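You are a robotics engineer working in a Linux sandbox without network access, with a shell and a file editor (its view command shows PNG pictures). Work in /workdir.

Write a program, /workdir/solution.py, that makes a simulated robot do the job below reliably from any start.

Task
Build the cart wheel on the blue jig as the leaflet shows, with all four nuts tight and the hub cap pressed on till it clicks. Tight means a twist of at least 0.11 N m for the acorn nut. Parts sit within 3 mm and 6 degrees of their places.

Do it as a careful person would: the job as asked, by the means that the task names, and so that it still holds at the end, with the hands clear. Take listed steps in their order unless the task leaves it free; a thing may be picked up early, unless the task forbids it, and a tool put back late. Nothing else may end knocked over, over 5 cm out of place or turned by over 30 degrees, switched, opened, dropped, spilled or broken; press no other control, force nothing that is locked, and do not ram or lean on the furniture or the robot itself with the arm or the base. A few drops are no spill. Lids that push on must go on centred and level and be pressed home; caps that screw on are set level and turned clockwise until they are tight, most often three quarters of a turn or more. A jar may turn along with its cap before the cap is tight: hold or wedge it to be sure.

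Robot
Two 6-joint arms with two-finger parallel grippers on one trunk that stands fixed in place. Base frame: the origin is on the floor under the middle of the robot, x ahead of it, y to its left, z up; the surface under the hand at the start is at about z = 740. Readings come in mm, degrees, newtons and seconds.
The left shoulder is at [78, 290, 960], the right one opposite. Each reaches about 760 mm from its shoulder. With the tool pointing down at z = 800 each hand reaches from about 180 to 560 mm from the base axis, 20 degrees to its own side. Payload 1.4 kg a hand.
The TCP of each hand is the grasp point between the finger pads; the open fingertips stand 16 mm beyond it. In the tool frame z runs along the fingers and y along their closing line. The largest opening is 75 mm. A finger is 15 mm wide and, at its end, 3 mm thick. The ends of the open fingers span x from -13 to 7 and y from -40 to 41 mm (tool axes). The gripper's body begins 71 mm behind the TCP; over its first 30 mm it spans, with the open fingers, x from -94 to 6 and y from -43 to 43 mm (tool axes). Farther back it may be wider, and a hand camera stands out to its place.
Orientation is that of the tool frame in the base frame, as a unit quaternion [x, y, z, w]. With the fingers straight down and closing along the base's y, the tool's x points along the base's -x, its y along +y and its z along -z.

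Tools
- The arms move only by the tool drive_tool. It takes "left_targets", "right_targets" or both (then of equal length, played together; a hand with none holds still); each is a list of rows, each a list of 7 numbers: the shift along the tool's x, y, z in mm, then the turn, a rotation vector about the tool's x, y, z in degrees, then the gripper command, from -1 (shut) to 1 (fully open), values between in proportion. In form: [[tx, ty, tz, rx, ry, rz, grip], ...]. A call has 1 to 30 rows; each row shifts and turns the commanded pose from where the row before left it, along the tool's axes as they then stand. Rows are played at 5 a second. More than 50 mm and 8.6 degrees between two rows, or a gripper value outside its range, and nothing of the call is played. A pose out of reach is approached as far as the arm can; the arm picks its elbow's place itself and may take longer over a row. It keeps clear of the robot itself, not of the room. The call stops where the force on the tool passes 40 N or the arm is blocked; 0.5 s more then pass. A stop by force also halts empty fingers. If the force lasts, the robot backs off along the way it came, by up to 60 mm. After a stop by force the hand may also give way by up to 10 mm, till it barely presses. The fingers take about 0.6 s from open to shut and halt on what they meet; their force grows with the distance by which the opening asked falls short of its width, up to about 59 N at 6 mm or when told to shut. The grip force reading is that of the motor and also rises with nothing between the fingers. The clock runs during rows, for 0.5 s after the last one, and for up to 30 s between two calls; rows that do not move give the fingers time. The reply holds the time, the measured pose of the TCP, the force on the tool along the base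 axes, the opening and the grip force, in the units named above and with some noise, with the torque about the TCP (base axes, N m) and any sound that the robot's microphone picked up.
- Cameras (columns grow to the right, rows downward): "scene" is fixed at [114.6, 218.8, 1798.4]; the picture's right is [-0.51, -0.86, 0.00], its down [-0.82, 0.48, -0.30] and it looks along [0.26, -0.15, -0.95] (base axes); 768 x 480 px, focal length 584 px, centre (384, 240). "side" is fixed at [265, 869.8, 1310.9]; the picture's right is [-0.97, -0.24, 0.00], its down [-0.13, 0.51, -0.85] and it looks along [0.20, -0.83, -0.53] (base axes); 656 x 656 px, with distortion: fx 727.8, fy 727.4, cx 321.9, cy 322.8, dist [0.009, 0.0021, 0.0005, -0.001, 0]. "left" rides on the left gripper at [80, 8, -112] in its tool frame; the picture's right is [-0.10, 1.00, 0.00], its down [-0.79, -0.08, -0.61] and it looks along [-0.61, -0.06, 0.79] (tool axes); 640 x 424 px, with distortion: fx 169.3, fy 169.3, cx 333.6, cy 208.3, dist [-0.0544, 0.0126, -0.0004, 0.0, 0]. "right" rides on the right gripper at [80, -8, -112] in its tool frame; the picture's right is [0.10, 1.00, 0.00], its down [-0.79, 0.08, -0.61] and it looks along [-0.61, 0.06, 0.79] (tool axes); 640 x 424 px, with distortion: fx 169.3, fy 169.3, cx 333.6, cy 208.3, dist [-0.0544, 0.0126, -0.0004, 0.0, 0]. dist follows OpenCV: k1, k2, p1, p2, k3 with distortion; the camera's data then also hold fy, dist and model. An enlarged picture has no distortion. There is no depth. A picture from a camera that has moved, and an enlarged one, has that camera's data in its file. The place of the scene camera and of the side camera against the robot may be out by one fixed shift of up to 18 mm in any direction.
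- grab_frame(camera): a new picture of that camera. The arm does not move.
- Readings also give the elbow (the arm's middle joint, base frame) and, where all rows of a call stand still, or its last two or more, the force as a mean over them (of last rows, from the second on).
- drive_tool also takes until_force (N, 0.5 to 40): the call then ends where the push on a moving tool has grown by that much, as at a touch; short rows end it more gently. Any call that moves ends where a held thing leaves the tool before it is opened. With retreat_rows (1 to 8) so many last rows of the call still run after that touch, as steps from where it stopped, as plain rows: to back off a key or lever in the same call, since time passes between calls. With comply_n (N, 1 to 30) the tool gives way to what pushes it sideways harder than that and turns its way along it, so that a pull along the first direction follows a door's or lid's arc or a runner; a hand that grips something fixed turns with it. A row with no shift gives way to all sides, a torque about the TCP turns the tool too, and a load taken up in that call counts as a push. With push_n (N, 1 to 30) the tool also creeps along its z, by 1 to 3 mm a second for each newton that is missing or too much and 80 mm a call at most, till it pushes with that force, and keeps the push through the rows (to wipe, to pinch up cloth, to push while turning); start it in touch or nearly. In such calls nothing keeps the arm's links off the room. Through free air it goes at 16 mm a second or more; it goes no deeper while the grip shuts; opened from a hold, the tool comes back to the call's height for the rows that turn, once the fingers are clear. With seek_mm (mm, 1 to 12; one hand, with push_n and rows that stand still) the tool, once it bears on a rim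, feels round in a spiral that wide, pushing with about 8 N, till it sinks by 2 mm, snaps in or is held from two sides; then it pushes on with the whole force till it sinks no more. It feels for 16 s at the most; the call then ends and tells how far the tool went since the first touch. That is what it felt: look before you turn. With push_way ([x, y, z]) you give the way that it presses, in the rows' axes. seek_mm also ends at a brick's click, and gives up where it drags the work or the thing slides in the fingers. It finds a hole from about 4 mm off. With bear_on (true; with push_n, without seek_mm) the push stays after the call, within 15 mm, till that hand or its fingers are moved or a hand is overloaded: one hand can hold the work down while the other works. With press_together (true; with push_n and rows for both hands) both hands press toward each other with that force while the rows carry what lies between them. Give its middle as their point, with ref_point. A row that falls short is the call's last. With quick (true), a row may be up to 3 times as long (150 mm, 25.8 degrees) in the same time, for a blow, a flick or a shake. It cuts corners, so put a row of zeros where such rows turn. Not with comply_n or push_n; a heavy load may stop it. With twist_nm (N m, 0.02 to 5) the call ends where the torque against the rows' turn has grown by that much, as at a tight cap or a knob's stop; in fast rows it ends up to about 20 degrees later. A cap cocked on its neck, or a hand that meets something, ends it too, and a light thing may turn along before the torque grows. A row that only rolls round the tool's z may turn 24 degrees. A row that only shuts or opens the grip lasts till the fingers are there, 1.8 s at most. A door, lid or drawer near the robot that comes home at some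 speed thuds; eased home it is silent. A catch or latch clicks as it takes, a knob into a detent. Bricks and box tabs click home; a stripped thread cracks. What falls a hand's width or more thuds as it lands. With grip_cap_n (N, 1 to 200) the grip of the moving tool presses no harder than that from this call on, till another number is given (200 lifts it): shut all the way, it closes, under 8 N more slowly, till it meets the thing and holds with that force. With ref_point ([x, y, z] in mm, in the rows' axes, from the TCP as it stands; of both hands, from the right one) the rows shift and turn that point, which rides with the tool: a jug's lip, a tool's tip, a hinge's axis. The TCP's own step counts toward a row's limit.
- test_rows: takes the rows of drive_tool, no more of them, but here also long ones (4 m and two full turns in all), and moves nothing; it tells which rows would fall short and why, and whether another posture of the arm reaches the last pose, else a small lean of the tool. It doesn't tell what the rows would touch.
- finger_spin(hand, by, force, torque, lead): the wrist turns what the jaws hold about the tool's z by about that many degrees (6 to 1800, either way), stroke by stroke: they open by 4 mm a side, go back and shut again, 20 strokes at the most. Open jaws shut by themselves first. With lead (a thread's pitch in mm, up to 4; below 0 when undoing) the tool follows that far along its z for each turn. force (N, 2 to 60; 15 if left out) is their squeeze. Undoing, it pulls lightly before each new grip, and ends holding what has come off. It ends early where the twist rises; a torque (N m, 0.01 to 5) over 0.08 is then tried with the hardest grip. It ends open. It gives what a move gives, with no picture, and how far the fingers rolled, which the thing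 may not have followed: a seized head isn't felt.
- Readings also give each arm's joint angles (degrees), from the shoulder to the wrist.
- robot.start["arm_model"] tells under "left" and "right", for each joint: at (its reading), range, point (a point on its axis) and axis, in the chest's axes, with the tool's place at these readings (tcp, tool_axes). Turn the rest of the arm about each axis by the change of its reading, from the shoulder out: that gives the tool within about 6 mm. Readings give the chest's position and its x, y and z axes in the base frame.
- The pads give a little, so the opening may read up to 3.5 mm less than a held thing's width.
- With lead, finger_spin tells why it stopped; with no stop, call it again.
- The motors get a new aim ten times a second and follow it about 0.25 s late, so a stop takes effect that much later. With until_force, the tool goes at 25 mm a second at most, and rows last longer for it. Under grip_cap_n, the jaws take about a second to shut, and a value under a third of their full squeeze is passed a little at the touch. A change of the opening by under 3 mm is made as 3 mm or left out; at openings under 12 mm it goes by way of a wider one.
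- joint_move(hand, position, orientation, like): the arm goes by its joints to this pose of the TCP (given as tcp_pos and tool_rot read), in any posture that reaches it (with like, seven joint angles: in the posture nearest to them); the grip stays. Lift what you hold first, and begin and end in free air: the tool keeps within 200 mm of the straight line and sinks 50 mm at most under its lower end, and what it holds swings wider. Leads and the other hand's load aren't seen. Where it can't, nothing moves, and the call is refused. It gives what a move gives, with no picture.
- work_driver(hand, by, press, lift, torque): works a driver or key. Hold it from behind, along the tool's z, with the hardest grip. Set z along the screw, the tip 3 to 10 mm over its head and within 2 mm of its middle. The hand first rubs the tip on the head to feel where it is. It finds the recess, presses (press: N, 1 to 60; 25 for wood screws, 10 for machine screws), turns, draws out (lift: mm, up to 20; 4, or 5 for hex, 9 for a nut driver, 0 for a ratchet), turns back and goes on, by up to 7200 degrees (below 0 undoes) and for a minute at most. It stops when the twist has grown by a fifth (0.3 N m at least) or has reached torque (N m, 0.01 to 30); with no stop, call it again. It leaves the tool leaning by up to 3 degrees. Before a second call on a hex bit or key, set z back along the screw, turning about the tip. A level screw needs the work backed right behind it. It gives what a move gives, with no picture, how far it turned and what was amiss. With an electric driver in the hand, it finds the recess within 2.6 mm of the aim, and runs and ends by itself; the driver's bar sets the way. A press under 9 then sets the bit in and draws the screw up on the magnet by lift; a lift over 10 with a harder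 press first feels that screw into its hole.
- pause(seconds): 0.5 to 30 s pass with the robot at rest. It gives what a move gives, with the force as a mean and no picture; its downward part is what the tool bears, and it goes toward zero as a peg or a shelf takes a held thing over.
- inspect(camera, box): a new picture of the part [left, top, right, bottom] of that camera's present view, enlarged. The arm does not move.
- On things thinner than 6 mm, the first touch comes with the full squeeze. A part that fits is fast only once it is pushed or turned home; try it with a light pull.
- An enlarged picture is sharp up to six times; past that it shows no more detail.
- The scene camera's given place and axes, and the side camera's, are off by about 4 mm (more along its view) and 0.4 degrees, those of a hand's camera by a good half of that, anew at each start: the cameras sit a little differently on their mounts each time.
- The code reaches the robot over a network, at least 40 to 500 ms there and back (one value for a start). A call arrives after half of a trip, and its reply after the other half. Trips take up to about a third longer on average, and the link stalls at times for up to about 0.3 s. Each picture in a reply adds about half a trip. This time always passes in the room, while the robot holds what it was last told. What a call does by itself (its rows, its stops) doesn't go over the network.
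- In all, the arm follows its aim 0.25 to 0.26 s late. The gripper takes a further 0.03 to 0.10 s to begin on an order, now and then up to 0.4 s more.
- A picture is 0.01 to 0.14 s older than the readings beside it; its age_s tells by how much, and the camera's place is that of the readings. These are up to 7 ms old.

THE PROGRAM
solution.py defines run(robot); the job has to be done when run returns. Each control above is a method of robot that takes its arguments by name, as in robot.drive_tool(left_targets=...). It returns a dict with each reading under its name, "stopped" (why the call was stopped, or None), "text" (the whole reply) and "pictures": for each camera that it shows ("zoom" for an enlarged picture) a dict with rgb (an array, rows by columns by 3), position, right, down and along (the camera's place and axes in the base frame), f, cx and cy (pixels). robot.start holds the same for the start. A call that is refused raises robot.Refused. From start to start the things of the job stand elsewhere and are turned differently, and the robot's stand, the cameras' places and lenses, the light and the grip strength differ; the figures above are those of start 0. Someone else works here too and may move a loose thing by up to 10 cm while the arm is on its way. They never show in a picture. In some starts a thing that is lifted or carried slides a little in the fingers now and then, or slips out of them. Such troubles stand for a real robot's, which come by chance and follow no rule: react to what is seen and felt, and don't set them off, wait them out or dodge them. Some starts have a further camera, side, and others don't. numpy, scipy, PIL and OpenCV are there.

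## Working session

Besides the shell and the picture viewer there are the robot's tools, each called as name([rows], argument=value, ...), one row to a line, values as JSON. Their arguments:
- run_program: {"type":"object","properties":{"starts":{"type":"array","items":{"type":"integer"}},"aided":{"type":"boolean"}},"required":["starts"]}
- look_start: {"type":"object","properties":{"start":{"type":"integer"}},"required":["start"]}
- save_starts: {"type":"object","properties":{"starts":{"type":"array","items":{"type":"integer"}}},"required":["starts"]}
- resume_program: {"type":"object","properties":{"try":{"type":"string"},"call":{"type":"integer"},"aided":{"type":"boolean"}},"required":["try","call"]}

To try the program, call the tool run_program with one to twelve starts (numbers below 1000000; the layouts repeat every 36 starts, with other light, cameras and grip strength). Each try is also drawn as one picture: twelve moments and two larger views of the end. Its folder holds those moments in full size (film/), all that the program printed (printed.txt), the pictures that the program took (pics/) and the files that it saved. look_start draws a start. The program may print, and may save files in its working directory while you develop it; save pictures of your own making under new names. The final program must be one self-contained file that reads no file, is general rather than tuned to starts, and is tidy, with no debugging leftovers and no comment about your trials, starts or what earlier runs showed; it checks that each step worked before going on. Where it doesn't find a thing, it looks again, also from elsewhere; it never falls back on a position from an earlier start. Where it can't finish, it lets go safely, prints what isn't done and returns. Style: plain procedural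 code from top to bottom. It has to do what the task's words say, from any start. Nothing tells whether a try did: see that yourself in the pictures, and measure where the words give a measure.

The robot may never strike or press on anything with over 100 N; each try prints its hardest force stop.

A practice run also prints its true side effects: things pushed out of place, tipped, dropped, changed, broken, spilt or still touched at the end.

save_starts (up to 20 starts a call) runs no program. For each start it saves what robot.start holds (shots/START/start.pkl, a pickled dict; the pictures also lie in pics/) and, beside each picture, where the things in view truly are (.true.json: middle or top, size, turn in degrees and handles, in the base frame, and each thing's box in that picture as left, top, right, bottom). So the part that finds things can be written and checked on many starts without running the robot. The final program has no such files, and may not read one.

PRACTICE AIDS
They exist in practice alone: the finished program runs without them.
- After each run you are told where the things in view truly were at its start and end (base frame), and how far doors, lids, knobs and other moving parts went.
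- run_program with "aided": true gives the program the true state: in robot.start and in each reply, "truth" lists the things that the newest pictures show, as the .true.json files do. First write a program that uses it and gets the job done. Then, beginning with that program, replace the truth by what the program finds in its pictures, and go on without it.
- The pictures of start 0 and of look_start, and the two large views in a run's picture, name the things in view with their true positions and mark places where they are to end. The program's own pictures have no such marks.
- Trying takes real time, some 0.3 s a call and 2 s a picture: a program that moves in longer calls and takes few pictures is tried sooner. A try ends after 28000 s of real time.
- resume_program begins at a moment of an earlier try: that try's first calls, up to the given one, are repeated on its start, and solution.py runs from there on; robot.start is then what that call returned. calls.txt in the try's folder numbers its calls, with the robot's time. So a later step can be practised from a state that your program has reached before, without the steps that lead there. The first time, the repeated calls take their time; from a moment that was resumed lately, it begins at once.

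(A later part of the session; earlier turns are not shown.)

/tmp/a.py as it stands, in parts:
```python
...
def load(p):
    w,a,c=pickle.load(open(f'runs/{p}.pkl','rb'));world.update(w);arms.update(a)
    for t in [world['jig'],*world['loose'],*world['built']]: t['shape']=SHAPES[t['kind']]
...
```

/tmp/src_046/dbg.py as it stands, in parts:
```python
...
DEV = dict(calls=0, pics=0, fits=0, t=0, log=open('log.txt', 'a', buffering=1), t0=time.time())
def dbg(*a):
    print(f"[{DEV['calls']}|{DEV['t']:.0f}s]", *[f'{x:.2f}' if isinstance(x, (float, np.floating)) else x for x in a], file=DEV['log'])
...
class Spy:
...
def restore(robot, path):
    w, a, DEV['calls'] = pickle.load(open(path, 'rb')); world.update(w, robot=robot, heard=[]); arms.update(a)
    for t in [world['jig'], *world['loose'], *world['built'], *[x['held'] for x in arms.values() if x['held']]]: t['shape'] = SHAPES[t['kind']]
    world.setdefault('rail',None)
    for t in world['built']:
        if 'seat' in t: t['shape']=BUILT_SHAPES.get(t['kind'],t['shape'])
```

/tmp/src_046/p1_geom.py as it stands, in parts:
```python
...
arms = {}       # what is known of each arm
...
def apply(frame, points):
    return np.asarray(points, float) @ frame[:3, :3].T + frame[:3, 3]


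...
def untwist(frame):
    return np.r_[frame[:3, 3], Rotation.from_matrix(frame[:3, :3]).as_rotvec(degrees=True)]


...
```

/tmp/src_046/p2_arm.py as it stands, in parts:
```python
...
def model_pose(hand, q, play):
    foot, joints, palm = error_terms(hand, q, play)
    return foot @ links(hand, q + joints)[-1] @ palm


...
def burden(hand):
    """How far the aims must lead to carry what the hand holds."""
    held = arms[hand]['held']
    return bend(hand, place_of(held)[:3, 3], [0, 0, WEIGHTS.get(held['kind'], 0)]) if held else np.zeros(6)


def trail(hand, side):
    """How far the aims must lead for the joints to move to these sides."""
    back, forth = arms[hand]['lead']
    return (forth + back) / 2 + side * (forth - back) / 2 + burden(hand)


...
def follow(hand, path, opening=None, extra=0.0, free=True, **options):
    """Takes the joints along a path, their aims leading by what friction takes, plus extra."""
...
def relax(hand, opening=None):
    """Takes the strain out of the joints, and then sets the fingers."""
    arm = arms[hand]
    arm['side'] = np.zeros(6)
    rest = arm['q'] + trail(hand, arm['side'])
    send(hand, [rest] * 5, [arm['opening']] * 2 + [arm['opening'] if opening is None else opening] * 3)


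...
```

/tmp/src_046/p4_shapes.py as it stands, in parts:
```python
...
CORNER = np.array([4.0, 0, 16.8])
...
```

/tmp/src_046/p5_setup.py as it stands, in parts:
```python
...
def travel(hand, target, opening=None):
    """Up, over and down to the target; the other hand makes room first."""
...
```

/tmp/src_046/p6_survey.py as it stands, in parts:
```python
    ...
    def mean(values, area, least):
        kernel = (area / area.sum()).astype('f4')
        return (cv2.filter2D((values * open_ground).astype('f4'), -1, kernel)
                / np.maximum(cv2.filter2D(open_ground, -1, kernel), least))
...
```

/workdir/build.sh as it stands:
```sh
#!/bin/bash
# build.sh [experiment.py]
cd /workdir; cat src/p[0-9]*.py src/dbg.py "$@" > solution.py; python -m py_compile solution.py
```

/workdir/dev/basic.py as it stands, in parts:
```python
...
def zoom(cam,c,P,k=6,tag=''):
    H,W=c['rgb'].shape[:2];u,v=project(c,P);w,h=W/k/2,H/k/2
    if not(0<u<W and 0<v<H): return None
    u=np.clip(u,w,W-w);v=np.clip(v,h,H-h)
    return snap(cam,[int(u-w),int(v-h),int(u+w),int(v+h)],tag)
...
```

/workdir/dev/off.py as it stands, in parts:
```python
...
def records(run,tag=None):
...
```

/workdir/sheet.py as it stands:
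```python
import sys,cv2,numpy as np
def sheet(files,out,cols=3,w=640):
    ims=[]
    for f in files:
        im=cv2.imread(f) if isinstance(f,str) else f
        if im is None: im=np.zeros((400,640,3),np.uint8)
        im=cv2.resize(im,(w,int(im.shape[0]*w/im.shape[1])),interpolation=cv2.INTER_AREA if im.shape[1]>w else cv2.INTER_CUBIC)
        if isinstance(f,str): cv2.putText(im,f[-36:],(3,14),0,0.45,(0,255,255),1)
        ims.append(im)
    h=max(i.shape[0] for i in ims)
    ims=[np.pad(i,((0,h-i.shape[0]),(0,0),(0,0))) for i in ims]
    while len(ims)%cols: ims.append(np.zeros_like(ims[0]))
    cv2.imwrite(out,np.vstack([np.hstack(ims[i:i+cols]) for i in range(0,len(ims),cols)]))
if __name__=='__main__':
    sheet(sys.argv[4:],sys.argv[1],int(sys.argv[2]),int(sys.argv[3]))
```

View /workdir/v/a.png

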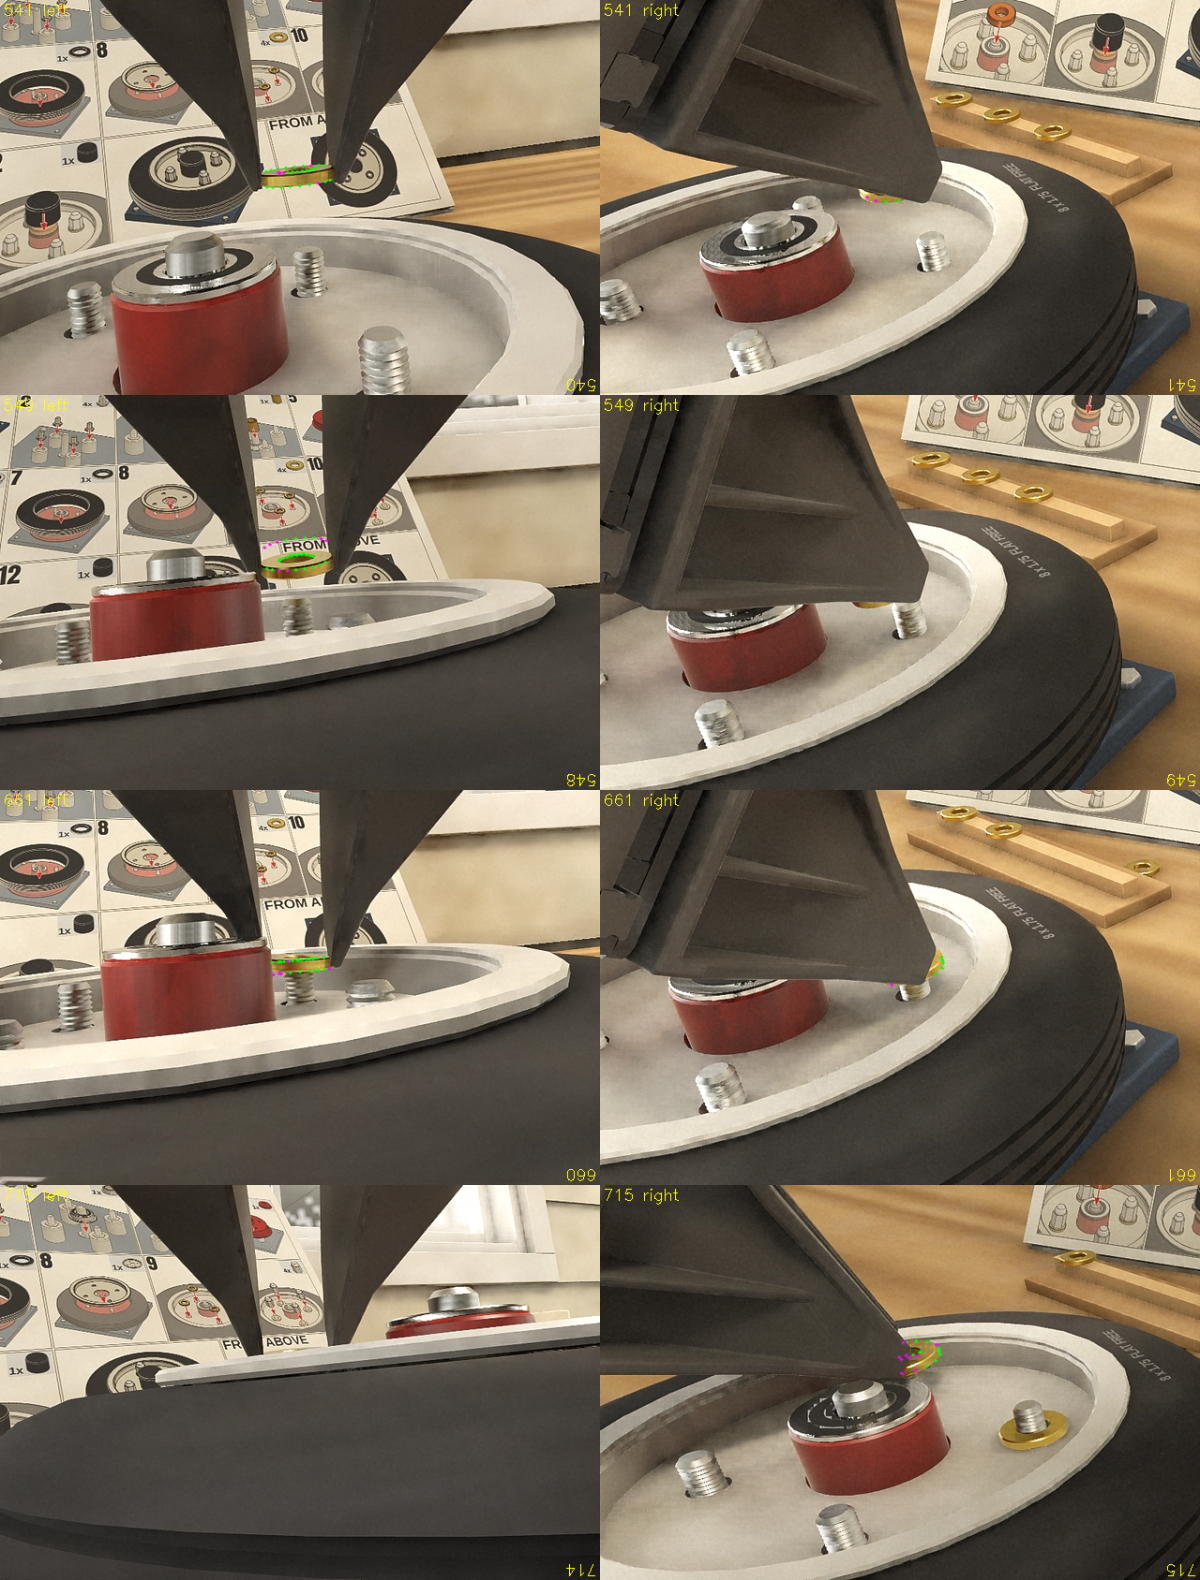

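```bash
cd /workdir; cat > solution.py <<'E'
import numpy as np
def run(robot):
    s=robot.start
    print({k:v for k,v in s.items() if k.startswith('right') or k=='time'})
    robot.inspect(camera='right',box=[250,130,420,270])
    robot.inspect(camera='left',box=[220,120,440,290])
E
python - <<'E'
exec(open('/workdir/dev/off.py').read())
R=records('046_start0','fit')
for c in (117,120,124,127):
    r=[x for x in R if x['call']==c][-1]
    for v in r['views']:
        if v['hand']=='right': print(c,apply(v['pose'],CORNER),v['width'],untwist(v['pose'])[3:])
E
```

```text
117 [526.72   1.91 788.69] 6.0 [-28.31 154.15   6.18]
120 [527.94   2.61 784.23] 6.0 [-28.32 154.26   6.1 ]
124 [530.92   4.43 819.89] 20.0 [-28.26 154.02   6.15]
127 [531.15   4.55 820.55] 20.0 [-28.25 153.97   6.18]
```

resume_program(try="046_start0", call=121)

```text
start 0: the program ran to its end; ended at 155 s after 2 calls; force stops 0; side effects: none; picture: runs/047_start0/film.png
truly, at the start (base frame, mm): 
truly, at the end (base frame, mm): 
{'time': 154.7, 'right_tcp_pos': [538.3, 2.4, 814.1], 'right_tool_rot': [-0.151, 0.962, 0.055, 0.22], 'right_wrist_force': [-6.8, -4.0, -0.6], 'right_mean force': [-6.69, -4.32, -0.37], 'right_moment': [0.0, 0.0, 0.01], 'right_grip_width': 20.0, 'right_grasp_force': 0.0, 'right_joint angles': [32.5, 60.7, 0.0, 52.3, 41.2, 94.2, 13.7], 'right_elbow': [270.9, -166.0, 1088.9], "right joints allow a turn about the tool's z of": [100.0, -130.0]}
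```

```bash
cd /workdir; ls runs/047_start0/pics | tail; python - <<'E'
import cv2,glob
from sheet import sheet
f=sorted(glob.glob('runs/047_start0/pics/*zoom.png'))[-2:]
sheet([cv2.imread(x)[::-1,::-1].copy() for x in f],'v/a.png',2,600)
E
```

```text
145_zoom.json
145_zoom.png
146_zoom.json
146_zoom.png
```

View /workdir/v/a.png

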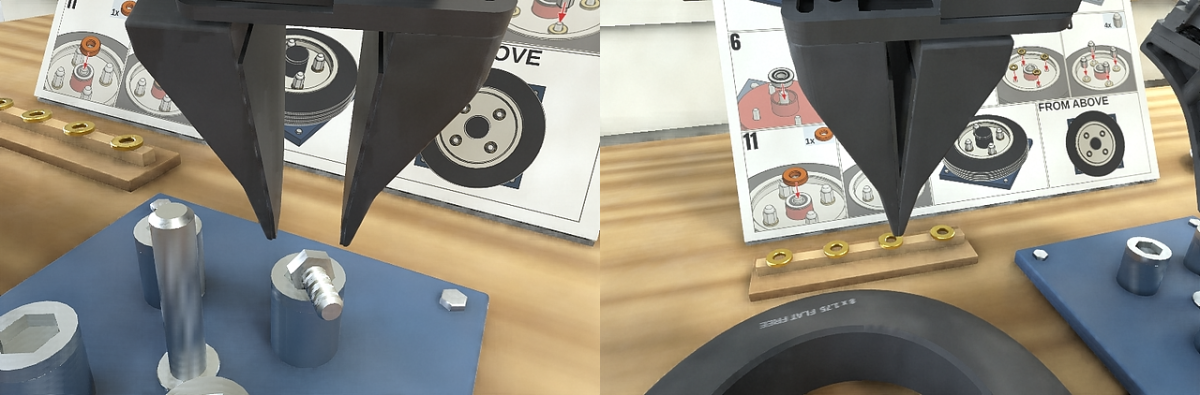

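```bash
cd /workdir; python - <<'E'
import json,glob
for n in range(121,146):
    try:
        j=json.load(open(f'runs/046_start0/pics/{n:03d}_zoom.json')); print(n,{k:j[k] for k in j if k in('position','time','age_s')})
    except Exception as e: pass
E
cat > solution.py <<'E'
import numpy as np
def run(robot):
    s=robot.start
    print({k:v for k,v in s.items() if k.startswith('right') or k=='time'})
    r=robot.pause(seconds=0.5)
    print(r['text'])
E
```

```text
121 {'position': [385.7, 260.1, 935.0], 'age_s': 0.029}
122 {'position': [422.9, -47.9, 925.6], 'age_s': 0.039}
124 {'position': [385.5, 260.0, 934.7], 'age_s': 0.017}
125 {'position': [422.9, -48.7, 880.1], 'age_s': 0.016}
129 {'position': [385.0, 259.9, 934.4], 'age_s': 0.033}
130 {'position': [421.8, -48.1, 881.2], 'age_s': 0.032}
134 {'position': [384.9, 259.8, 934.2], 'age_s': 0.038}
135 {'position': [423.7, -47.8, 882.9], 'age_s': 0.037}
137 {'position': [384.8, 259.7, 934.0], 'age_s': 0.031}
138 {'position': [422.8, -48.2, 876.3], 'age_s': 0.03}
140 {'position': [384.7, 259.7, 933.7], 'age_s': 0.041}
141 {'position': [424.0, -47.2, 871.9], 'age_s': 0.041}
145 {'position': [384.5, 259.6, 933.3], 'age_s': 0.024}
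```

resume_program(try="046_start0", call=118)

```text
start 0: the program ran to its end; ended at 154 s after 1 calls; force stops 0; side effects: cw bolt is still touched; picture: runs/048_start0/film.png
truly, at the start (base frame, mm): 
truly, at the end (base frame, mm): 
{'time': 152.5, 'right_tcp_pos': [534.5, 0.5, 805.3], 'right_tool_rot': [-0.152, 0.963, 0.052, 0.214], 'right_wrist_force': [0.8, 1.4, 4.6], 'right_moment': [-0.02, 0.05, -0.01], 'right_grip_width': 6.0, 'right_grasp_force': 59.2, 'right_joint angles': [32.6, 60.8, 0.0, 53.8, 40.3, 94.3, 13.7], 'right_elbow': [271.0, -165.1, 1089.0], "right joints allow a turn about the tool's z of": [100.0, -130.0]}
time: 153.6
left_tcp_pos: [501.7, 224.8, 870.3]
left_tool_rot: [0.095, 0.968, -0.04, 0.23]
left_wrist_force: [0.3, 1.0, 1.4]
left_mean force: [-0.47, 0.44, 1.27]
left_moment: [0.0, 0.09, -0.06]
left_grip_width: 0.0
left_grasp_force: 45.5
left_joint angles: [8.7, 27.8, 0.0, 96.7, 28.8, 86.9, -1.8]
left_elbow: [201.1, 277.8, 1193.9]
right_tcp_pos: [534.5, 0.5, 805.3]
right_tool_rot: [-0.152, 0.963, 0.052, 0.214]
right_wrist_force: [1.3, 1.0, 4.8]
right_mean force: [0.82, 0.72, 4.71]
right_moment: [-0.03, 0.0, -0.03]
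right_grip_width: 6.0
right_grasp_force: 59.5
right_joint angles: [32.6, 60.8, 0.0, 53.8, 40.3, 94.3, 13.7]
right_elbow: [271.0, -165.1, 1089.0]
chest position: [-0.1, -0.0, 960.1]
chest axes: [[1.0, 0.0, 0.0001], [0.0, 1.0, 0.0], [-0.0001, 0.0, 1.0]]
```

```bash
cd /workdir; python - <<'E'
import pickle,numpy as np,glob
np.set_printoptions(precision=2,suppress=True,linewidth=200)
for s in ('cal','0','1','2','3','4','5','6'):
    w,a,c=pickle.load(open(f'runs/046_start0/state_{s}.pkl','rb'))
    print(s,c,*a['right']['lead'],'q',a['right']['q'],'aim-q',a['right']['aim']-a['right']['q'])
print()
import collections
L=collections.defaultdict(list)
for r in sorted(glob.glob('runs/046_start*')):
    M=[];H=[]
    for f in glob.glob(r+'/state_[0-9]*.pkl'):
        w,a,c=pickle.load(open(f,'rb'))
        M.append([a[h]['lead'].mean(0) for h in ('left','right')]);H.append([np.diff(a[h]['lead'],axis=0)[0]/2 for h in ('left','right')])
    M=np.array(M);H=np.array(H)
    for i in (0,1): print(r[5:],'LR'[i],'mid',M[:,i].mean(0),'sd',M[:,i].std(0),'half',H[:,i].mean(0),'sd',H[:,i].std(0))
E
sed -n 1,200p src/p5_setup.py
```

```text
cal 46 [-0.26 -1.76 -1.32 -0.69 -0.75 -0.55] [0.52 1.11 0.62 0.9  0.79 0.85] q [-16.8    6.69 108.69  55.88  87.64 -14.31] aim-q [-0.24  0.7  -1.26  0.95  0.51 -0.37]
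0 88 [-0.33 -1.71 -1.32 -0.8  -0.74 -0.64] [0.48 1.25 0.69 0.82 0.82 0.78] q [-1.52 36.13 89.32 34.3  88.98  2.13] aim-q [ 0.43  1.27  0.48 -0.67 -0.63  0.23]
1 133 [-0.41 -1.65 -1.73 -0.31 -0.81 -0.7 ] [ 0.32  1.46 -0.09  1.18  0.75  0.76] q [32.47 59.74 46.72 47.8  94.28 13.68] aim-q [-0.01 -1.86 -1.61  1.24 -0.11  0.06]
2 171 [-0.44 -1.47 -1.32 -0.72 -0.78 -0.82] [0.32 1.45 0.08 0.97 0.7  0.59] q [15.85 30.06 91.81 30.84 89.39  2.19] aim-q [ 0.12  1.15 -0.33 -1.12  0.49  0.35]
3 208 [-0.43 -1.79 -1.44 -0.4  -0.87 -0.72] [0.34 1.35 0.14 1.15 0.75 0.67] q [ 33.16  47.21  71.34  39.66  76.36 -28.34] aim-q [ 0.01 -1.97 -1.56  1.23  0.    0.01]
4 243 [-0.29 -1.76 -1.58 -0.51 -0.8  -0.56] [0.39 1.74 0.09 1.2  0.8  0.8 ] q [39.27 54.43 58.29 42.28 84.49 -7.7 ] aim-q [ 0.1  -2.11 -1.62  1.27  0.    0.18]
5 296 [-0.16 -1.67 -1.56 -0.53 -0.77 -0.53] [0.45 1.78 0.16 1.19 0.88 0.87] q [14.98 28.88 93.49 29.89 88.91  1.78] aim-q [ 0.39 -0.96 -0.22 -0.36  0.89  0.83]
6 349 [-0.16 -1.67 -1.56 -0.53 -0.77 -0.53] [0.45 1.78 0.16 1.19 0.88 0.87] q [14.91 28.37 93.71 29.81 88.99  1.9 ] aim-q [ 0.46 -0.45 -0.45 -0.28  0.81  0.71]

046_start0 L mid [-0.03 -0.06 -0.63  0.17 -0.03 -0.03] sd [0.05 0.15 0.2  0.16 0.04 0.05] half [0.29 1.5  1.1  1.04 0.84 0.76] sd [0.03 0.03 0.14 0.12 0.02 0.02]
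046_start0 R mid [ 0.04 -0.07 -0.66  0.28  0.    0.06] sd [0.08 0.11 0.17 0.14 0.04 0.1 ] half [0.35 1.61 0.84 0.82 0.8  0.7 ] sd [0.04 0.11 0.09 0.04 0.03 0.01]
046_start10 L mid [ 0.15 -0.06 -0.36  0.08  0.02 -0.04] sd [0.09 0.28 0.35 0.27 0.2  0.12] half [0.33 1.75 0.97 0.93 0.83 0.69] sd [0.04 0.1  0.07 0.09 0.13 0.03]
046_start10 R mid [-0.02 -0.01 -0.34 -0.07  0.02 -0.04] sd [0.1  0.2  0.24 0.14 0.07 0.11] half [0.42 1.64 1.05 0.98 0.67 0.8 ] sd [0.03 0.1  0.04 0.04 0.07 0.06]
046_start11 L mid [-0.2  -0.26 -0.18 -0.35 -0.16 -0.2 ] sd [0.13 0.16 0.37 0.4  0.12 0.25] half [0.39 1.7  1.1  0.89 0.76 0.66] sd [0.03 0.09 0.15 0.1  0.1  0.05]
046_start11 R mid [-0.05  0.09 -0.71 -0.   -0.01 -0.05] sd [0.05 0.32 0.47 0.35 0.11 0.1 ] half [0.44 1.57 1.01 0.88 0.91 0.75] sd [0.03 0.08 0.12 0.12 0.09 0.05]
046_start14 L mid [-0.06 -0.86  0.56 -0.17  0.01  0.04] sd [0.12 0.72 0.98 0.45 0.13 0.22] half [0.35 1.6  0.97 0.91 0.93 0.66] sd [0.09 0.17 0.12 0.1  0.07 0.08]
046_start14 R mid [ 0.12 -0.39 -0.05 -0.2  -0.06  0.01] sd [0.02 0.15 0.27 0.3  0.09 0.07] half [0.39 1.63 1.   1.05 0.85 0.85] sd [0.02 0.09 0.09 0.1  0.12 0.03]
046_start16 L mid [ 0.03 -0.3  -0.04 -0.24 -0.14  0.08] sd [0.04 0.28 0.33 0.19 0.09 0.1 ] half [0.28 1.71 0.97 0.8  0.72 0.75] sd [0.04 0.09 0.11 0.15 0.04 0.06]
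046_start16 R mid [-0.09 -0.18 -0.21 -0.11 -0.06 -0.07] sd [0.06 0.2  0.2  0.11 0.03 0.05] half [0.5  1.34 0.9  0.86 0.78 0.81] sd [0.04 0.08 0.08 0.06 0.02 0.03]
046_start18 L mid [-0.03 -0.2  -0.39  0.06  0.08 -0.05] sd [0.07 0.19 0.31 0.17 0.14 0.12] half [0.39 1.63 0.89 0.84 0.86 0.76] sd [0.03 0.14 0.12 0.08 0.11 0.06]
046_start18 R mid [ 0.06 -0.25 -0.23  0.14  0.1   0.03] sd [0.07 0.23 0.17 0.29 0.17 0.09] half [0.33 1.53 0.93 0.91 0.74 0.89] sd [0.03 0.06 0.11 0.13 0.1  0.04]
046_start2 L mid [-0.1  -0.51  0.02  0.02 -0.05 -0.06] sd [0.04 0.28 0.51 0.35 0.09 0.13] half [0.38 1.63 1.02 0.8  0.69 0.72] sd [0.03 0.1  0.15 0.07 0.08 0.05]
046_start2 R mid [ 0.05 -0.41 -0.21  0.14 -0.05  0.14] sd [0.06 0.27 0.45 0.31 0.06 0.14] half [0.49 1.54 1.04 0.9  0.85 0.64] sd [0.01 0.07 0.04 0.17 0.12 0.02]
046_start3 L mid [ 0.12 -0.54  0.57 -0.33 -0.24  0.04] sd [0.12 0.3  0.57 0.47 0.13 0.31] half [0.37 1.63 0.85 0.72 0.78 0.79] sd [0.05 0.11 0.16 0.15 0.11 0.05]
046_start3 R mid [ 0.22 -0.19 -0.24  0.02  0.14  0.05] sd [0.1  0.12 0.32 0.31 0.07 0.07] half [0.47 1.56 0.82 0.98 0.75 0.77] sd [0.04 0.1  0.08 0.1  0.08 0.03]
046_start4 L mid [-0.06 -0.56  0.32 -0.63  0.02 -0.06] sd [0.16 0.3  0.4  0.52 0.24 0.17] half [0.28 1.7  0.83 0.83 0.68 0.83] sd [0.02 0.17 0.12 0.17 0.11 0.06]
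046_start4 R mid [-0.08 -0.45 -0.13 -0.62 -0.15 -0.48] sd [0.13 0.31 0.31 0.57 0.17 0.48] half [0.46 1.54 0.95 0.92 0.77 0.91] sd [0.02 0.22 0.24 0.23 0.14 0.06]
046_start6 L mid [ 0.04  0.12 -0.76  0.32 -0.05  0.05] sd [0.13 0.26 0.64 0.34 0.12 0.09] half [0.41 1.64 1.01 0.78 0.7  0.64] sd [0.05 0.1  0.13 0.1  0.09 0.05]
046_start6 R mid [-0.27 -0.18 -0.38 -0.04 -0.17 -0.22] sd [0.17 0.12 0.23 0.22 0.13 0.14] half [0.48 1.55 1.05 0.9  0.9  0.9 ] sd [0.03 0.13 0.16 0.12 0.05 0.03]
046_start7 L mid [ 0.08 -0.14 -0.7   0.3   0.    0.01] sd [0.09 0.23 0.54 0.36 0.11 0.11] half [0.38 1.6  1.11 1.1  0.85 0.77] sd [0.03 0.08 0.1  0.08 0.08 0.03]
046_start7 R mid [ 0.26  0.03 -0.92  0.27  0.13  0.15] sd [0.12 0.15 0.48 0.47 0.14 0.13] half [0.34 1.51 0.96 0.79 0.88 0.71] sd [0.06 0.09 0.11 0.07 0.08 0.07]
046_start8 L mid [ 0.06 -0.2  -0.34 -0.04 -0.04 -0.09] sd [0.06 0.2  0.22 0.19 0.09 0.21] half [0.43 1.59 1.07 1.05 0.8  0.83] sd [0.03 0.09 0.11 0.13 0.14 0.05]
046_start8 R mid [ 0.08 -0.33 -0.15 -0.07 -0.08 -0.07] sd [0.17 0.29 0.62 0.4  0.13 0.11] half [0.51 1.58 0.84 0.78 0.91 0.69] sd [0.07 0.12 0.18 0.09 0.11 0.05]

# ---------------------------------------------------------------- getting to know the arms

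def wake(robot):
    world.update(robot=robot, jig=None, loose=[], built=[], heard=[], rail=None)
    for hand in SIDE:
        picture, tool = robot.start['pictures'][hand], read_tool(robot.start, hand)
        q, mount = solve_joints(hand, tool), inv(tool) @ camera_frame(picture)
        arms[hand] = {'q': q, 'aim': q, 'side': np.zeros(6), 'play': np.zeros(6), 'opening': 75.0, 'held': None,
                      'lead': np.array([-FRICTION, FRICTION]), 'errors': np.zeros(len(ERROR_SIZES)),
                      'patch': np.eye(4), 'sightings': [], 'mount': mount,
                      'lens': {'f': picture['f'], 'k': picture.get('dist', (0, 0)),
                               'centre': np.array([picture['cx'], picture['cy']]),
                               'size': np.array(picture['rgb'].shape[1::-1])}}
    take_readings(robot.start)


def heading(hand, point):
    """The direction from the arm's foot to the point."""
    return np.arctan2(point[1] - 300 * SIDE[hand], point[0] - 60) / RAD


def within_reach(hand, point, yaw, tilt):
    """A hand pose at the point, leaning by tilt or as much more as it takes to get there."""
    poses = [pose(pointing(yaw, t), point) for t in np.arange(tilt, 56, 3)]
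    return next((p for p in poses if joint_room(hand, p) > 4), poses[-1])


def raised(hand, target):
    """The target, raised until the hand and what it holds pass over all that stands on the table."""
    held = arms[hand]['held']
    lowest = apply(target, hand_points(hand, 0))[:, 2].min()
    if held:
        lowest = min(lowest, (target @ held['pose'])[2, 3])
    return shift(z=max(TABLE + 105 - lowest, 0)) @ target


def travel(hand, target, opening=None):
    """Up, over and down to the target; the other hand makes room first."""
    gap = hand_pose(OTHER[hand])[:3, 3] - target[:3, 3]
    if -gap[1] * SIDE[hand] < 165 and norm(gap[:2]) < 330:
        park(OTHER[hand])
    arms[hand]['patch'] = np.eye(4)
    stops = [hand_pose(hand)]
    for stop in (raised(hand, stops[0]), raised(hand, target), target):
        if norm(untwist(inv(stops[-1]) @ stop)) > 4:
            stops.append(stop)
    move(hand, *(stops[1:] or [target]), opening=opening)


def park(hand):
    travel(hand, pose(pointing(0, 8), (330, 380 * SIDE[hand], TABLE + 190)))


def blue_patch(view):
    """The outline of the largest blue area."""
    tone = tones(cv2.GaussianBlur(view['rgb'], (0, 0), 1.2)) - wood_tone(view)
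    mask = cv2.morphologyEx((tone[..., 2] - tone[..., 1] > 0.66).astype('u1'), cv2.MORPH_OPEN, np.ones((3, 3)))
    contours = cv2.findContours(mask, cv2.RETR_EXTERNAL, cv2.CHAIN_APPROX_SIMPLE)[0]
    hulls = [cv2.convexHull(contour) for contour in contours]
    areas = [cv2.contourArea(on_plane(view, hull[:, 0], TABLE + 10)[:, :2].astype('f4')) for hull in hulls]
    fitting = [(cv2.contourArea(hull), i) for i, hull in enumerate(hulls) if 0.4 < areas[i] / 170 ** 2 < 2.2]
    return hulls[max(fitting)[1]] if fitting else None


def onto_blue(view, hull):
    """Corrects the view's pose until the jig's plate lies on the blue area."""
    rim = apply(world['jig']['pose'], np.vstack([np.linspace(a, b, 7)[1:-1] for a, b in loop(PLATE - [0, 0, 3])]))
    start, spread, step = view['pose'], np.array([15, 15, 10, 3, 3, 4]), np.zeros(6)

    def distances(six):
        spots = pixels(view, apply(inv(start @ twist(six) @ view['mount']), rim))
        return np.array([cv2.pointPolygonTest(hull, (float(u), float(v)), True) for u, v in spots]) / 3
    for _ in range(12):
        miss = distances(step)
        rows = np.array([(distances(step + 0.1 * e) - miss) / 0.1 for e in np.eye(6)]).T
        weight = 1 / np.sqrt(1 + miss ** 2)
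        step -= np.linalg.solve(rows.T @ (rows * weight[:, None]) + np.diag(spread ** -2.0),
                                rows.T @ (weight * miss) + step / spread ** 2)
    view['pose'] = start @ twist(step)


def find_jig():
    for hand, x, y in itertools.product(SIDE, (380, 440), (120, 0, 240)):
        spot = (x, y * SIDE[hand], TABLE + 230)
        travel(hand, within_reach(hand, spot, 0, 18))
        view = picture_of(hand, [110, 20, 530, 298])
        hull = blue_patch(view)
        if hull is not None:
            middle, sides, turn = cv2.minAreaRect(on_plane(view, hull[:, 0], TABLE + 7)[:, :2].astype('f4'))
            if 130 < min(sides) and max(sides) < 230:
                world['jig'] = thing_of('jig', pose(rz(wrap(turn, 90)), (*middle, TABLE)))
                return
    raise Trouble('the blue jig was not found')


def record(view):
    """Keeps the view's measured pose for the arm's error model."""
    arm = arms[view['hand']]
    arm['sightings'].append((arm['q'].copy(), arm['play'].copy(), inv(world['jig']['pose']) @ view['pose']))
    fit_errors(view['hand'])


def measure_fingers(hand):
    """Finds where the camera truly sits against the fingers."""
    arm = arms[hand]
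    for turn in (0, 15, -15, 30):
        move(hand, within_reach(hand, (360, (480 - 2 * abs(turn)) * SIDE[hand], TABLE + 140), turn, 5))
        view = look(hand, apply(hand_pose(hand), (-5, 0, 5)), 130)
        fingers = {'kind': 'fingers', 'holder': None, 'pose': view['pose'], 'shape': finger_shape(arm['width'])}
        for reach, step, blur in ((7, 0.7, 3.0), (2, 0.25, 2.0)):
            shifts = grid(*((way, reach, step) for way in np.eye(3)))
            fingers['pose'] = best_shift([view], [fingers], shifts, blur=blur)[0] @ fingers['pose']
        fit([view], [fingers], [(fingers, [3, 3, 3, 0.15, 0.15, 0.15])])
        dbg('fingers', hand, fingers['match'], untwist(inv(view['pose']) @ fingers['pose']))  #D
        if fingers['match'] > 0.85:
            arm['mount'] = inv(fingers['pose']) @ eye_of(view)
            return
    raise Trouble(f'the {hand} camera could not measure its fingers')


def align(view, things, point, reach, screens=()):
    """Shifts the view's pose square to its ray, so that the things' edges roughly meet the picture's."""
    step = max(2.5 * apply(inv(eye_of(view)), point)[2] / view['f'], reach / 14)
    view['pose'] = inv(best_shift([view], things, across_grid(view, point, reach, step), screens, 2.5)[0]) @ view['pose']


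def calibrate(hand):
    """Measures the hand's true pose against the jig in a round of postures."""
    jig, s, arm = world['jig'], SIDE[hand], arms[hand]
    postures = [(-130, 70, 200, 0, 18), (-90, 40, 140, -35, 28), (-50, 20, 130, 30, 35), (-170, -20, 130, 25, 15),
                (-190, 110, 120, -20, 10), (-130, 230, 160, -40, 15), (-70, 330, 170, -35, 20),
                (0, 220, 140, -15, 35), (-70, 60, 125, 5, 25)]
    for x, y, z, yaw, tilt in postures:
        spot = jig['pose'][:3, 3] + [x, y * s, z]
        travel(hand, within_reach(hand, spot, heading(hand, spot) + yaw * s, tilt))
        view = look(hand, apply(jig['pose'], (0, 0, 20)), 420 if len(arm['sightings']) < 2 else 300)
        if view is None:
            continue
        guess = view['pose']
        for by_colour in ((True,) if len(arm['sightings']) < 2 else (False, True)):
            view['pose'] = guess
            hull = blue_patch(view) if by_colour else None
            if hull is not None:
                onto_blue(view, hull)
            align(view, [jig], jig['pose'][:3, 3], 9)
            fit([view], [jig], [(view, [8, 8, 8, 3, 3, 3])], reaches=(16, 10, 6, 3, 2, 2))
            dbg('cal', hand, by_colour, jig['match'], jig['count'], untwist(inv(guess) @ view['pose']))  #D
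            if jig['match'] > 0.65 and jig['count'] > 120:
                record(view)
                break
    if len(arm['sightings']) < 5:
        raise Trouble(f'the {hand} camera could not measure the jig')


def get_ready():
    for hand in SIDE:
        park(hand)
        measure_fingers(hand)
    find_jig()
    for hand in SIDE:
        calibrate(hand)
        if hand == 'left':
            foot = twist(arms[hand]['errors'][:6] * [1, 1, 0, 0, 0, 1])
            world['jig']['pose'] = inv(foot) @ world['jig']['pose']
            arms[hand]['errors'][[0, 1, 5]] = 0
            fit_errors(hand)
        park(hand)
```

```bash
cd /workdir; cat >> src/dbg.py <<'E'
_send=send
def send(hand,aims,opening=None,**o):
    a=arms[hand]; q0,aim0,lead=a['q'].copy(),a['aim'].copy(),a['lead'].copy()
    try: _send(hand,aims,opening,**o)
    finally:
        import inspect as _i
        with open('sends.pkl','ab') as f: pickle.dump(dict(call=DEV['calls'],hand=hand,by=[x.function for x in _i.stack(0)[1:4]],q0=q0,aim0=aim0,aims=np.array(aims),q=a['q'].copy(),aim=a['aim'].copy(),side=a['side'].copy(),lead=lead,burden=burden(hand),force=a['force'].copy(),held=a['held'] and a['held']['kind']),f)
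E
./st 1 046_start0/state_0
```

```text
call 88
```

resume_program(try="046_start0", call=88)

```text
start 0: the program ran to its end; ended at 161 s after 33 calls; force stops 0; side effects: none; picture: runs/049_start0/film.png
truly, at the start (base frame, mm): 
truly, at the end (base frame, mm):
```

```bash
cd /workdir; W=150 ./lg | tail -22; cat > dev/sends.py <<'E'
import pickle,sys,numpy as np
np.set_printoptions(precision=2,suppress=True,linewidth=250)
def sends(run):
    out=[]
    with open(f'runs/{run}/sends.pkl','rb') as f:
        while True:
            try: out.append(pickle.load(f))
            except EOFError: return out
if __name__=='__main__':
    for s in sends(sys.argv[1]):
        if int(sys.argv[2])<=s['call']<=int(sys.argv[3]): print(s['call'],s['hand'][0],s['by'][0][:6],'dq',s['q']-s['q0'],'aim-q0',s['aim']-s['q0'],'aim-q',s['aim']-s['q'],'lead',s['lead'][:,1:4].T.ravel())
E
python dev/sends.py 049_start0 98 123
```

```text
[88|0s] STEP 0 ('bolt', (28.28, -28.28))
[88|0s] grasp bolt ((-2.5887802332045533), 'right', (60), 24, 0)
[90|119s] find_again bolt 0.81 84 [1.21 5.36 -0.46 0.09 -0.07 0.36]
[90|119s] grasp bolt ((-2.574468826994176), 'right', (60), 24, 0)
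[92|122s] find_again bolt 0.89 96 [0.09 0.74 0.46 0.14 0.01 0.2]
[94|123s] find_again bolt 0.89 103 [-0.06 -0.27 -0.28 0.11 -0. -0.21]
[98|127s] at grasp [0.64 0.72 0.17]
[99|129s] closed 6.00 [0.54 0.63 0.26] [-2. -2.9 1.9]
[101|131s] in hand 6.00 0.87 58 [0.23 0.35 0.02 0.04 -0.06 0.43] [0.1 -1.1 -3.8]
[105|138s] sight 6 [('jig', 0.9, 377), ('bol', 0.84, 74)] [0.34 0.47 -0.55 -0.4 0.32 0.5] [-0.6 0.25 -1.13] [-0.92 1.01 -2.39]
[108|141s] sight 8 [('jig', 0.89, 613), ('bol', 0.89, 81)] [0.03 0.05 -0. 0.04 -0.04 -0.06] [0.02 -0.17 0.2] [-0.09 -0.19 -0.68]
[108|141s] line 0 7.13 [-0.6 0.11 1.13 0.27 -0.21 0.]
[111|143s] sight 10 [('jig', 0.92, 630), ('bol', 0.91, 35)] [-0.01 -0. 0.07 0.07 -0.05 0.49] [0.24 0.1 0.09] [-0.51 -0.02 0.17]
[111|143s] enter [-0.51 -0.11 1.27 -0.2 0.47 0.49] [-7.2 -4.9 -0.2]
[114|146s] sight 12 [('jig', 0.91, 633), ('bol', 0.93, 28)] [0.05 0.01 0. -0.04 0.06 -0.43] [0.06 -0.03 -0.04] [0.18 -0.08 -0.46]
[114|146s] lead 1 [-0.39 -0.15 -0.12 -0.19 0.5 0.04] [0.5 2.6 6.4]
[118|150s] sight 14 [('jig', 0.91, 669), ('bol', 0.79, 86)] [0.13 0.17 0.08 0.07 -0.22 0.07] [-0.24 -0.29 0.04] [0.4 0.05 1.58]
[118|150s] RESTS bolt [-0.19 -0.06 -0.03 -0.24 0.27 0.11] 0.79
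[118|150s] CHECKPOINT 1 real 131 cpu 4
98 r nudge dq [-0.08  0.3   0.01  0.01 -0.15 -0.  ] aim-q0 [-0.02  1.32 -0.35 -0.12 -1.07  0.03] aim-q [ 0.06  1.01 -0.36 -0.13 -0.92  0.03] lead [-1.61  1.09 -1.34  0.65 -0.99  0.74]
99 r set_fi dq [-0.01  0.03 -0.01 -0.02 -0.05 -0.01] aim-q0 [ 0.06  1.01 -0.36 -0.13 -0.92  0.03] aim-q [ 0.07  0.99 -0.35 -0.12 -0.87  0.04] lead [-1.62  1.06 -1.34  0.65 -0.99  0.74]
100 r follow dq [ 0.01 -4.29 -1.65  5.82 -0.02  0.27] aim-q0 [ 0.34 -5.93 -2.74  6.55 -0.79  0.76] aim-q [ 0.33 -1.64 -1.09  0.73 -0.78  0.5 ] lead [-1.62  1.06 -1.34  0.65 -0.99  0.74]
102 l follow dq [ 26.4    0.23  24.16 -43.96   1.4   17.75] aim-q0 [ 26.61   1.61  24.87 -44.94   2.08  18.37] aim-q [ 0.2   1.38  0.71 -0.98  0.67  0.62] lead [-1.64  1.46 -2.06  0.68 -0.93  1.38]
103 r follow dq [ -8.79  35.1  -77.17  40.42  11.67  27.3 ] aim-q0 [ -9.32  37.3  -77.85  40.15  12.48  27.68] aim-q [-0.53  2.2  -0.68 -0.26  0.81  0.38] lead [-1.63  1.05 -1.24  0.69 -0.99  0.74]
106 r follow dq [-0.33  2.54  5.5  -7.77  0.56  0.17] aim-q0 [-0.8   4.03  5.91 -8.37  1.44  0.81] aim-q [-0.48  1.48  0.42 -0.6   0.88  0.64] lead [-1.45  1.51 -1.46  0.14 -0.7   0.85]
109 r sink dq [ 0.07  1.11  0.06 -0.19  0.01  0.01] aim-q0 [-0.06  2.76 -0.58  0.1   0.01 -0.07] aim-q [-0.14  1.64 -0.64  0.29 -0.   -0.08] lead [-1.45  1.5  -1.42  0.25 -0.66  0.87]
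112 r wiggle dq [ 0.05  0.23 -0.04 -0.21 -0.03 -0.03] aim-q0 [-0.05  1.8   1.44 -0.68  0.06 -0.11] aim-q [-0.1   1.58  1.48 -0.48  0.09 -0.08] lead [-1.45  1.5  -1.42  0.25 -0.66  0.87]
115 r relax dq [ 0.03 -0.2   0.01  0.02 -0.01  0.01] aim-q0 [-0.06  0.03 -0.58  0.1   0.01 -0.07] aim-q [-0.09  0.22 -0.59  0.09  0.02 -0.09] lead [-1.45  1.5  -1.42  0.25 -0.66  0.87]
116 r follow dq [-0.01 -0.69 -5.29  6.87  0.01 -0.08] aim-q0 [-0.06 -3.18 -6.16  7.37  0.01 -0.07] aim-q [-0.05 -2.49 -0.86  0.5   0.    0.01] lead [-1.45  1.5  -1.42  0.25 -0.66  0.87]
119 r relax dq [ 0.02  0.11  0.01 -0.07 -0.03 -0.04] aim-q0 [-0.06 -0.27 -0.43  0.    0.01 -0.07] aim-q [-0.08 -0.38 -0.44  0.07  0.03 -0.03] lead [-1.87  1.33 -1.19  0.34 -0.72  0.72]
120 l follow dq [-24.25 -22.59  12.73  27.23  -1.9  -15.35] aim-q0 [-24.53 -23.43  12.83  28.37  -1.12 -16.09] aim-q [-0.27 -0.84  0.1   1.14  0.78 -0.73] lead [-1.66  1.43 -2.05  0.69 -0.95  1.37]
121 r follow dq [-49.46 -53.94  58.17   9.76  -7.   -27.39] aim-q0 [-50.03 -55.41  57.57  10.35  -7.8  -28.29] aim-q [-0.57 -1.46 -0.6   0.59 -0.8  -0.9 ] lead [-1.87  1.33 -1.19  0.34 -0.72  0.72]
```

```bash
cd /workdir; cat > dev/e20.py <<'E'
def run(robot):
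    restore(Spy(robot),'/workdir/runs/046_start0/state_0.pkl')
    h='right';a=arms[h];rng=np.random.default_rng(1)
    for q in ([32.5,55,53.8,46,94.3,13.7],[32.5,57,44,52,94.3,13.7],[32.5,42,75,36,94.3,13.7]):
        q=np.array(q,float)
        travel(h,model_pose(h,q,0))
        for k in range(16):
            follow(h,[q+[0,-2,2,-2,0,0],q+[0,-1,1,-1,0,0],q,q])
            mid=trail(h,np.zeros(6))
            pre=np.r_[0,1.4,rng.uniform(-.6,.6),rng.uniform(-.5,.5),0,0]
            base=a['q']+mid+pre
            send(h,[base+np.r_[rng.uniform(-.2,.2),rng.uniform(-.3,0),rng.uniform(-.2,.2),rng.uniform(-.2,.2),0,0] for _ in range(5)]+[base])
            f=a['force'].copy();q0=a['q'].copy()
            relax(h)
            dbg('pre',pre[1:4],f,'dq',a['q']-q0,'force',a['force'],'mid',mid[1:4])
E
./build.sh dev/e20.py
```

```text
(no output)
```

resume_program(try="046_start0", call=88)

```text
start 0: the program ran to its end; ended at 352 s after 147 calls; force stops 0; side effects: none; picture: runs/050_start0/film.png
truly, at the start (base frame, mm): 
truly, at the end (base frame, mm):
```

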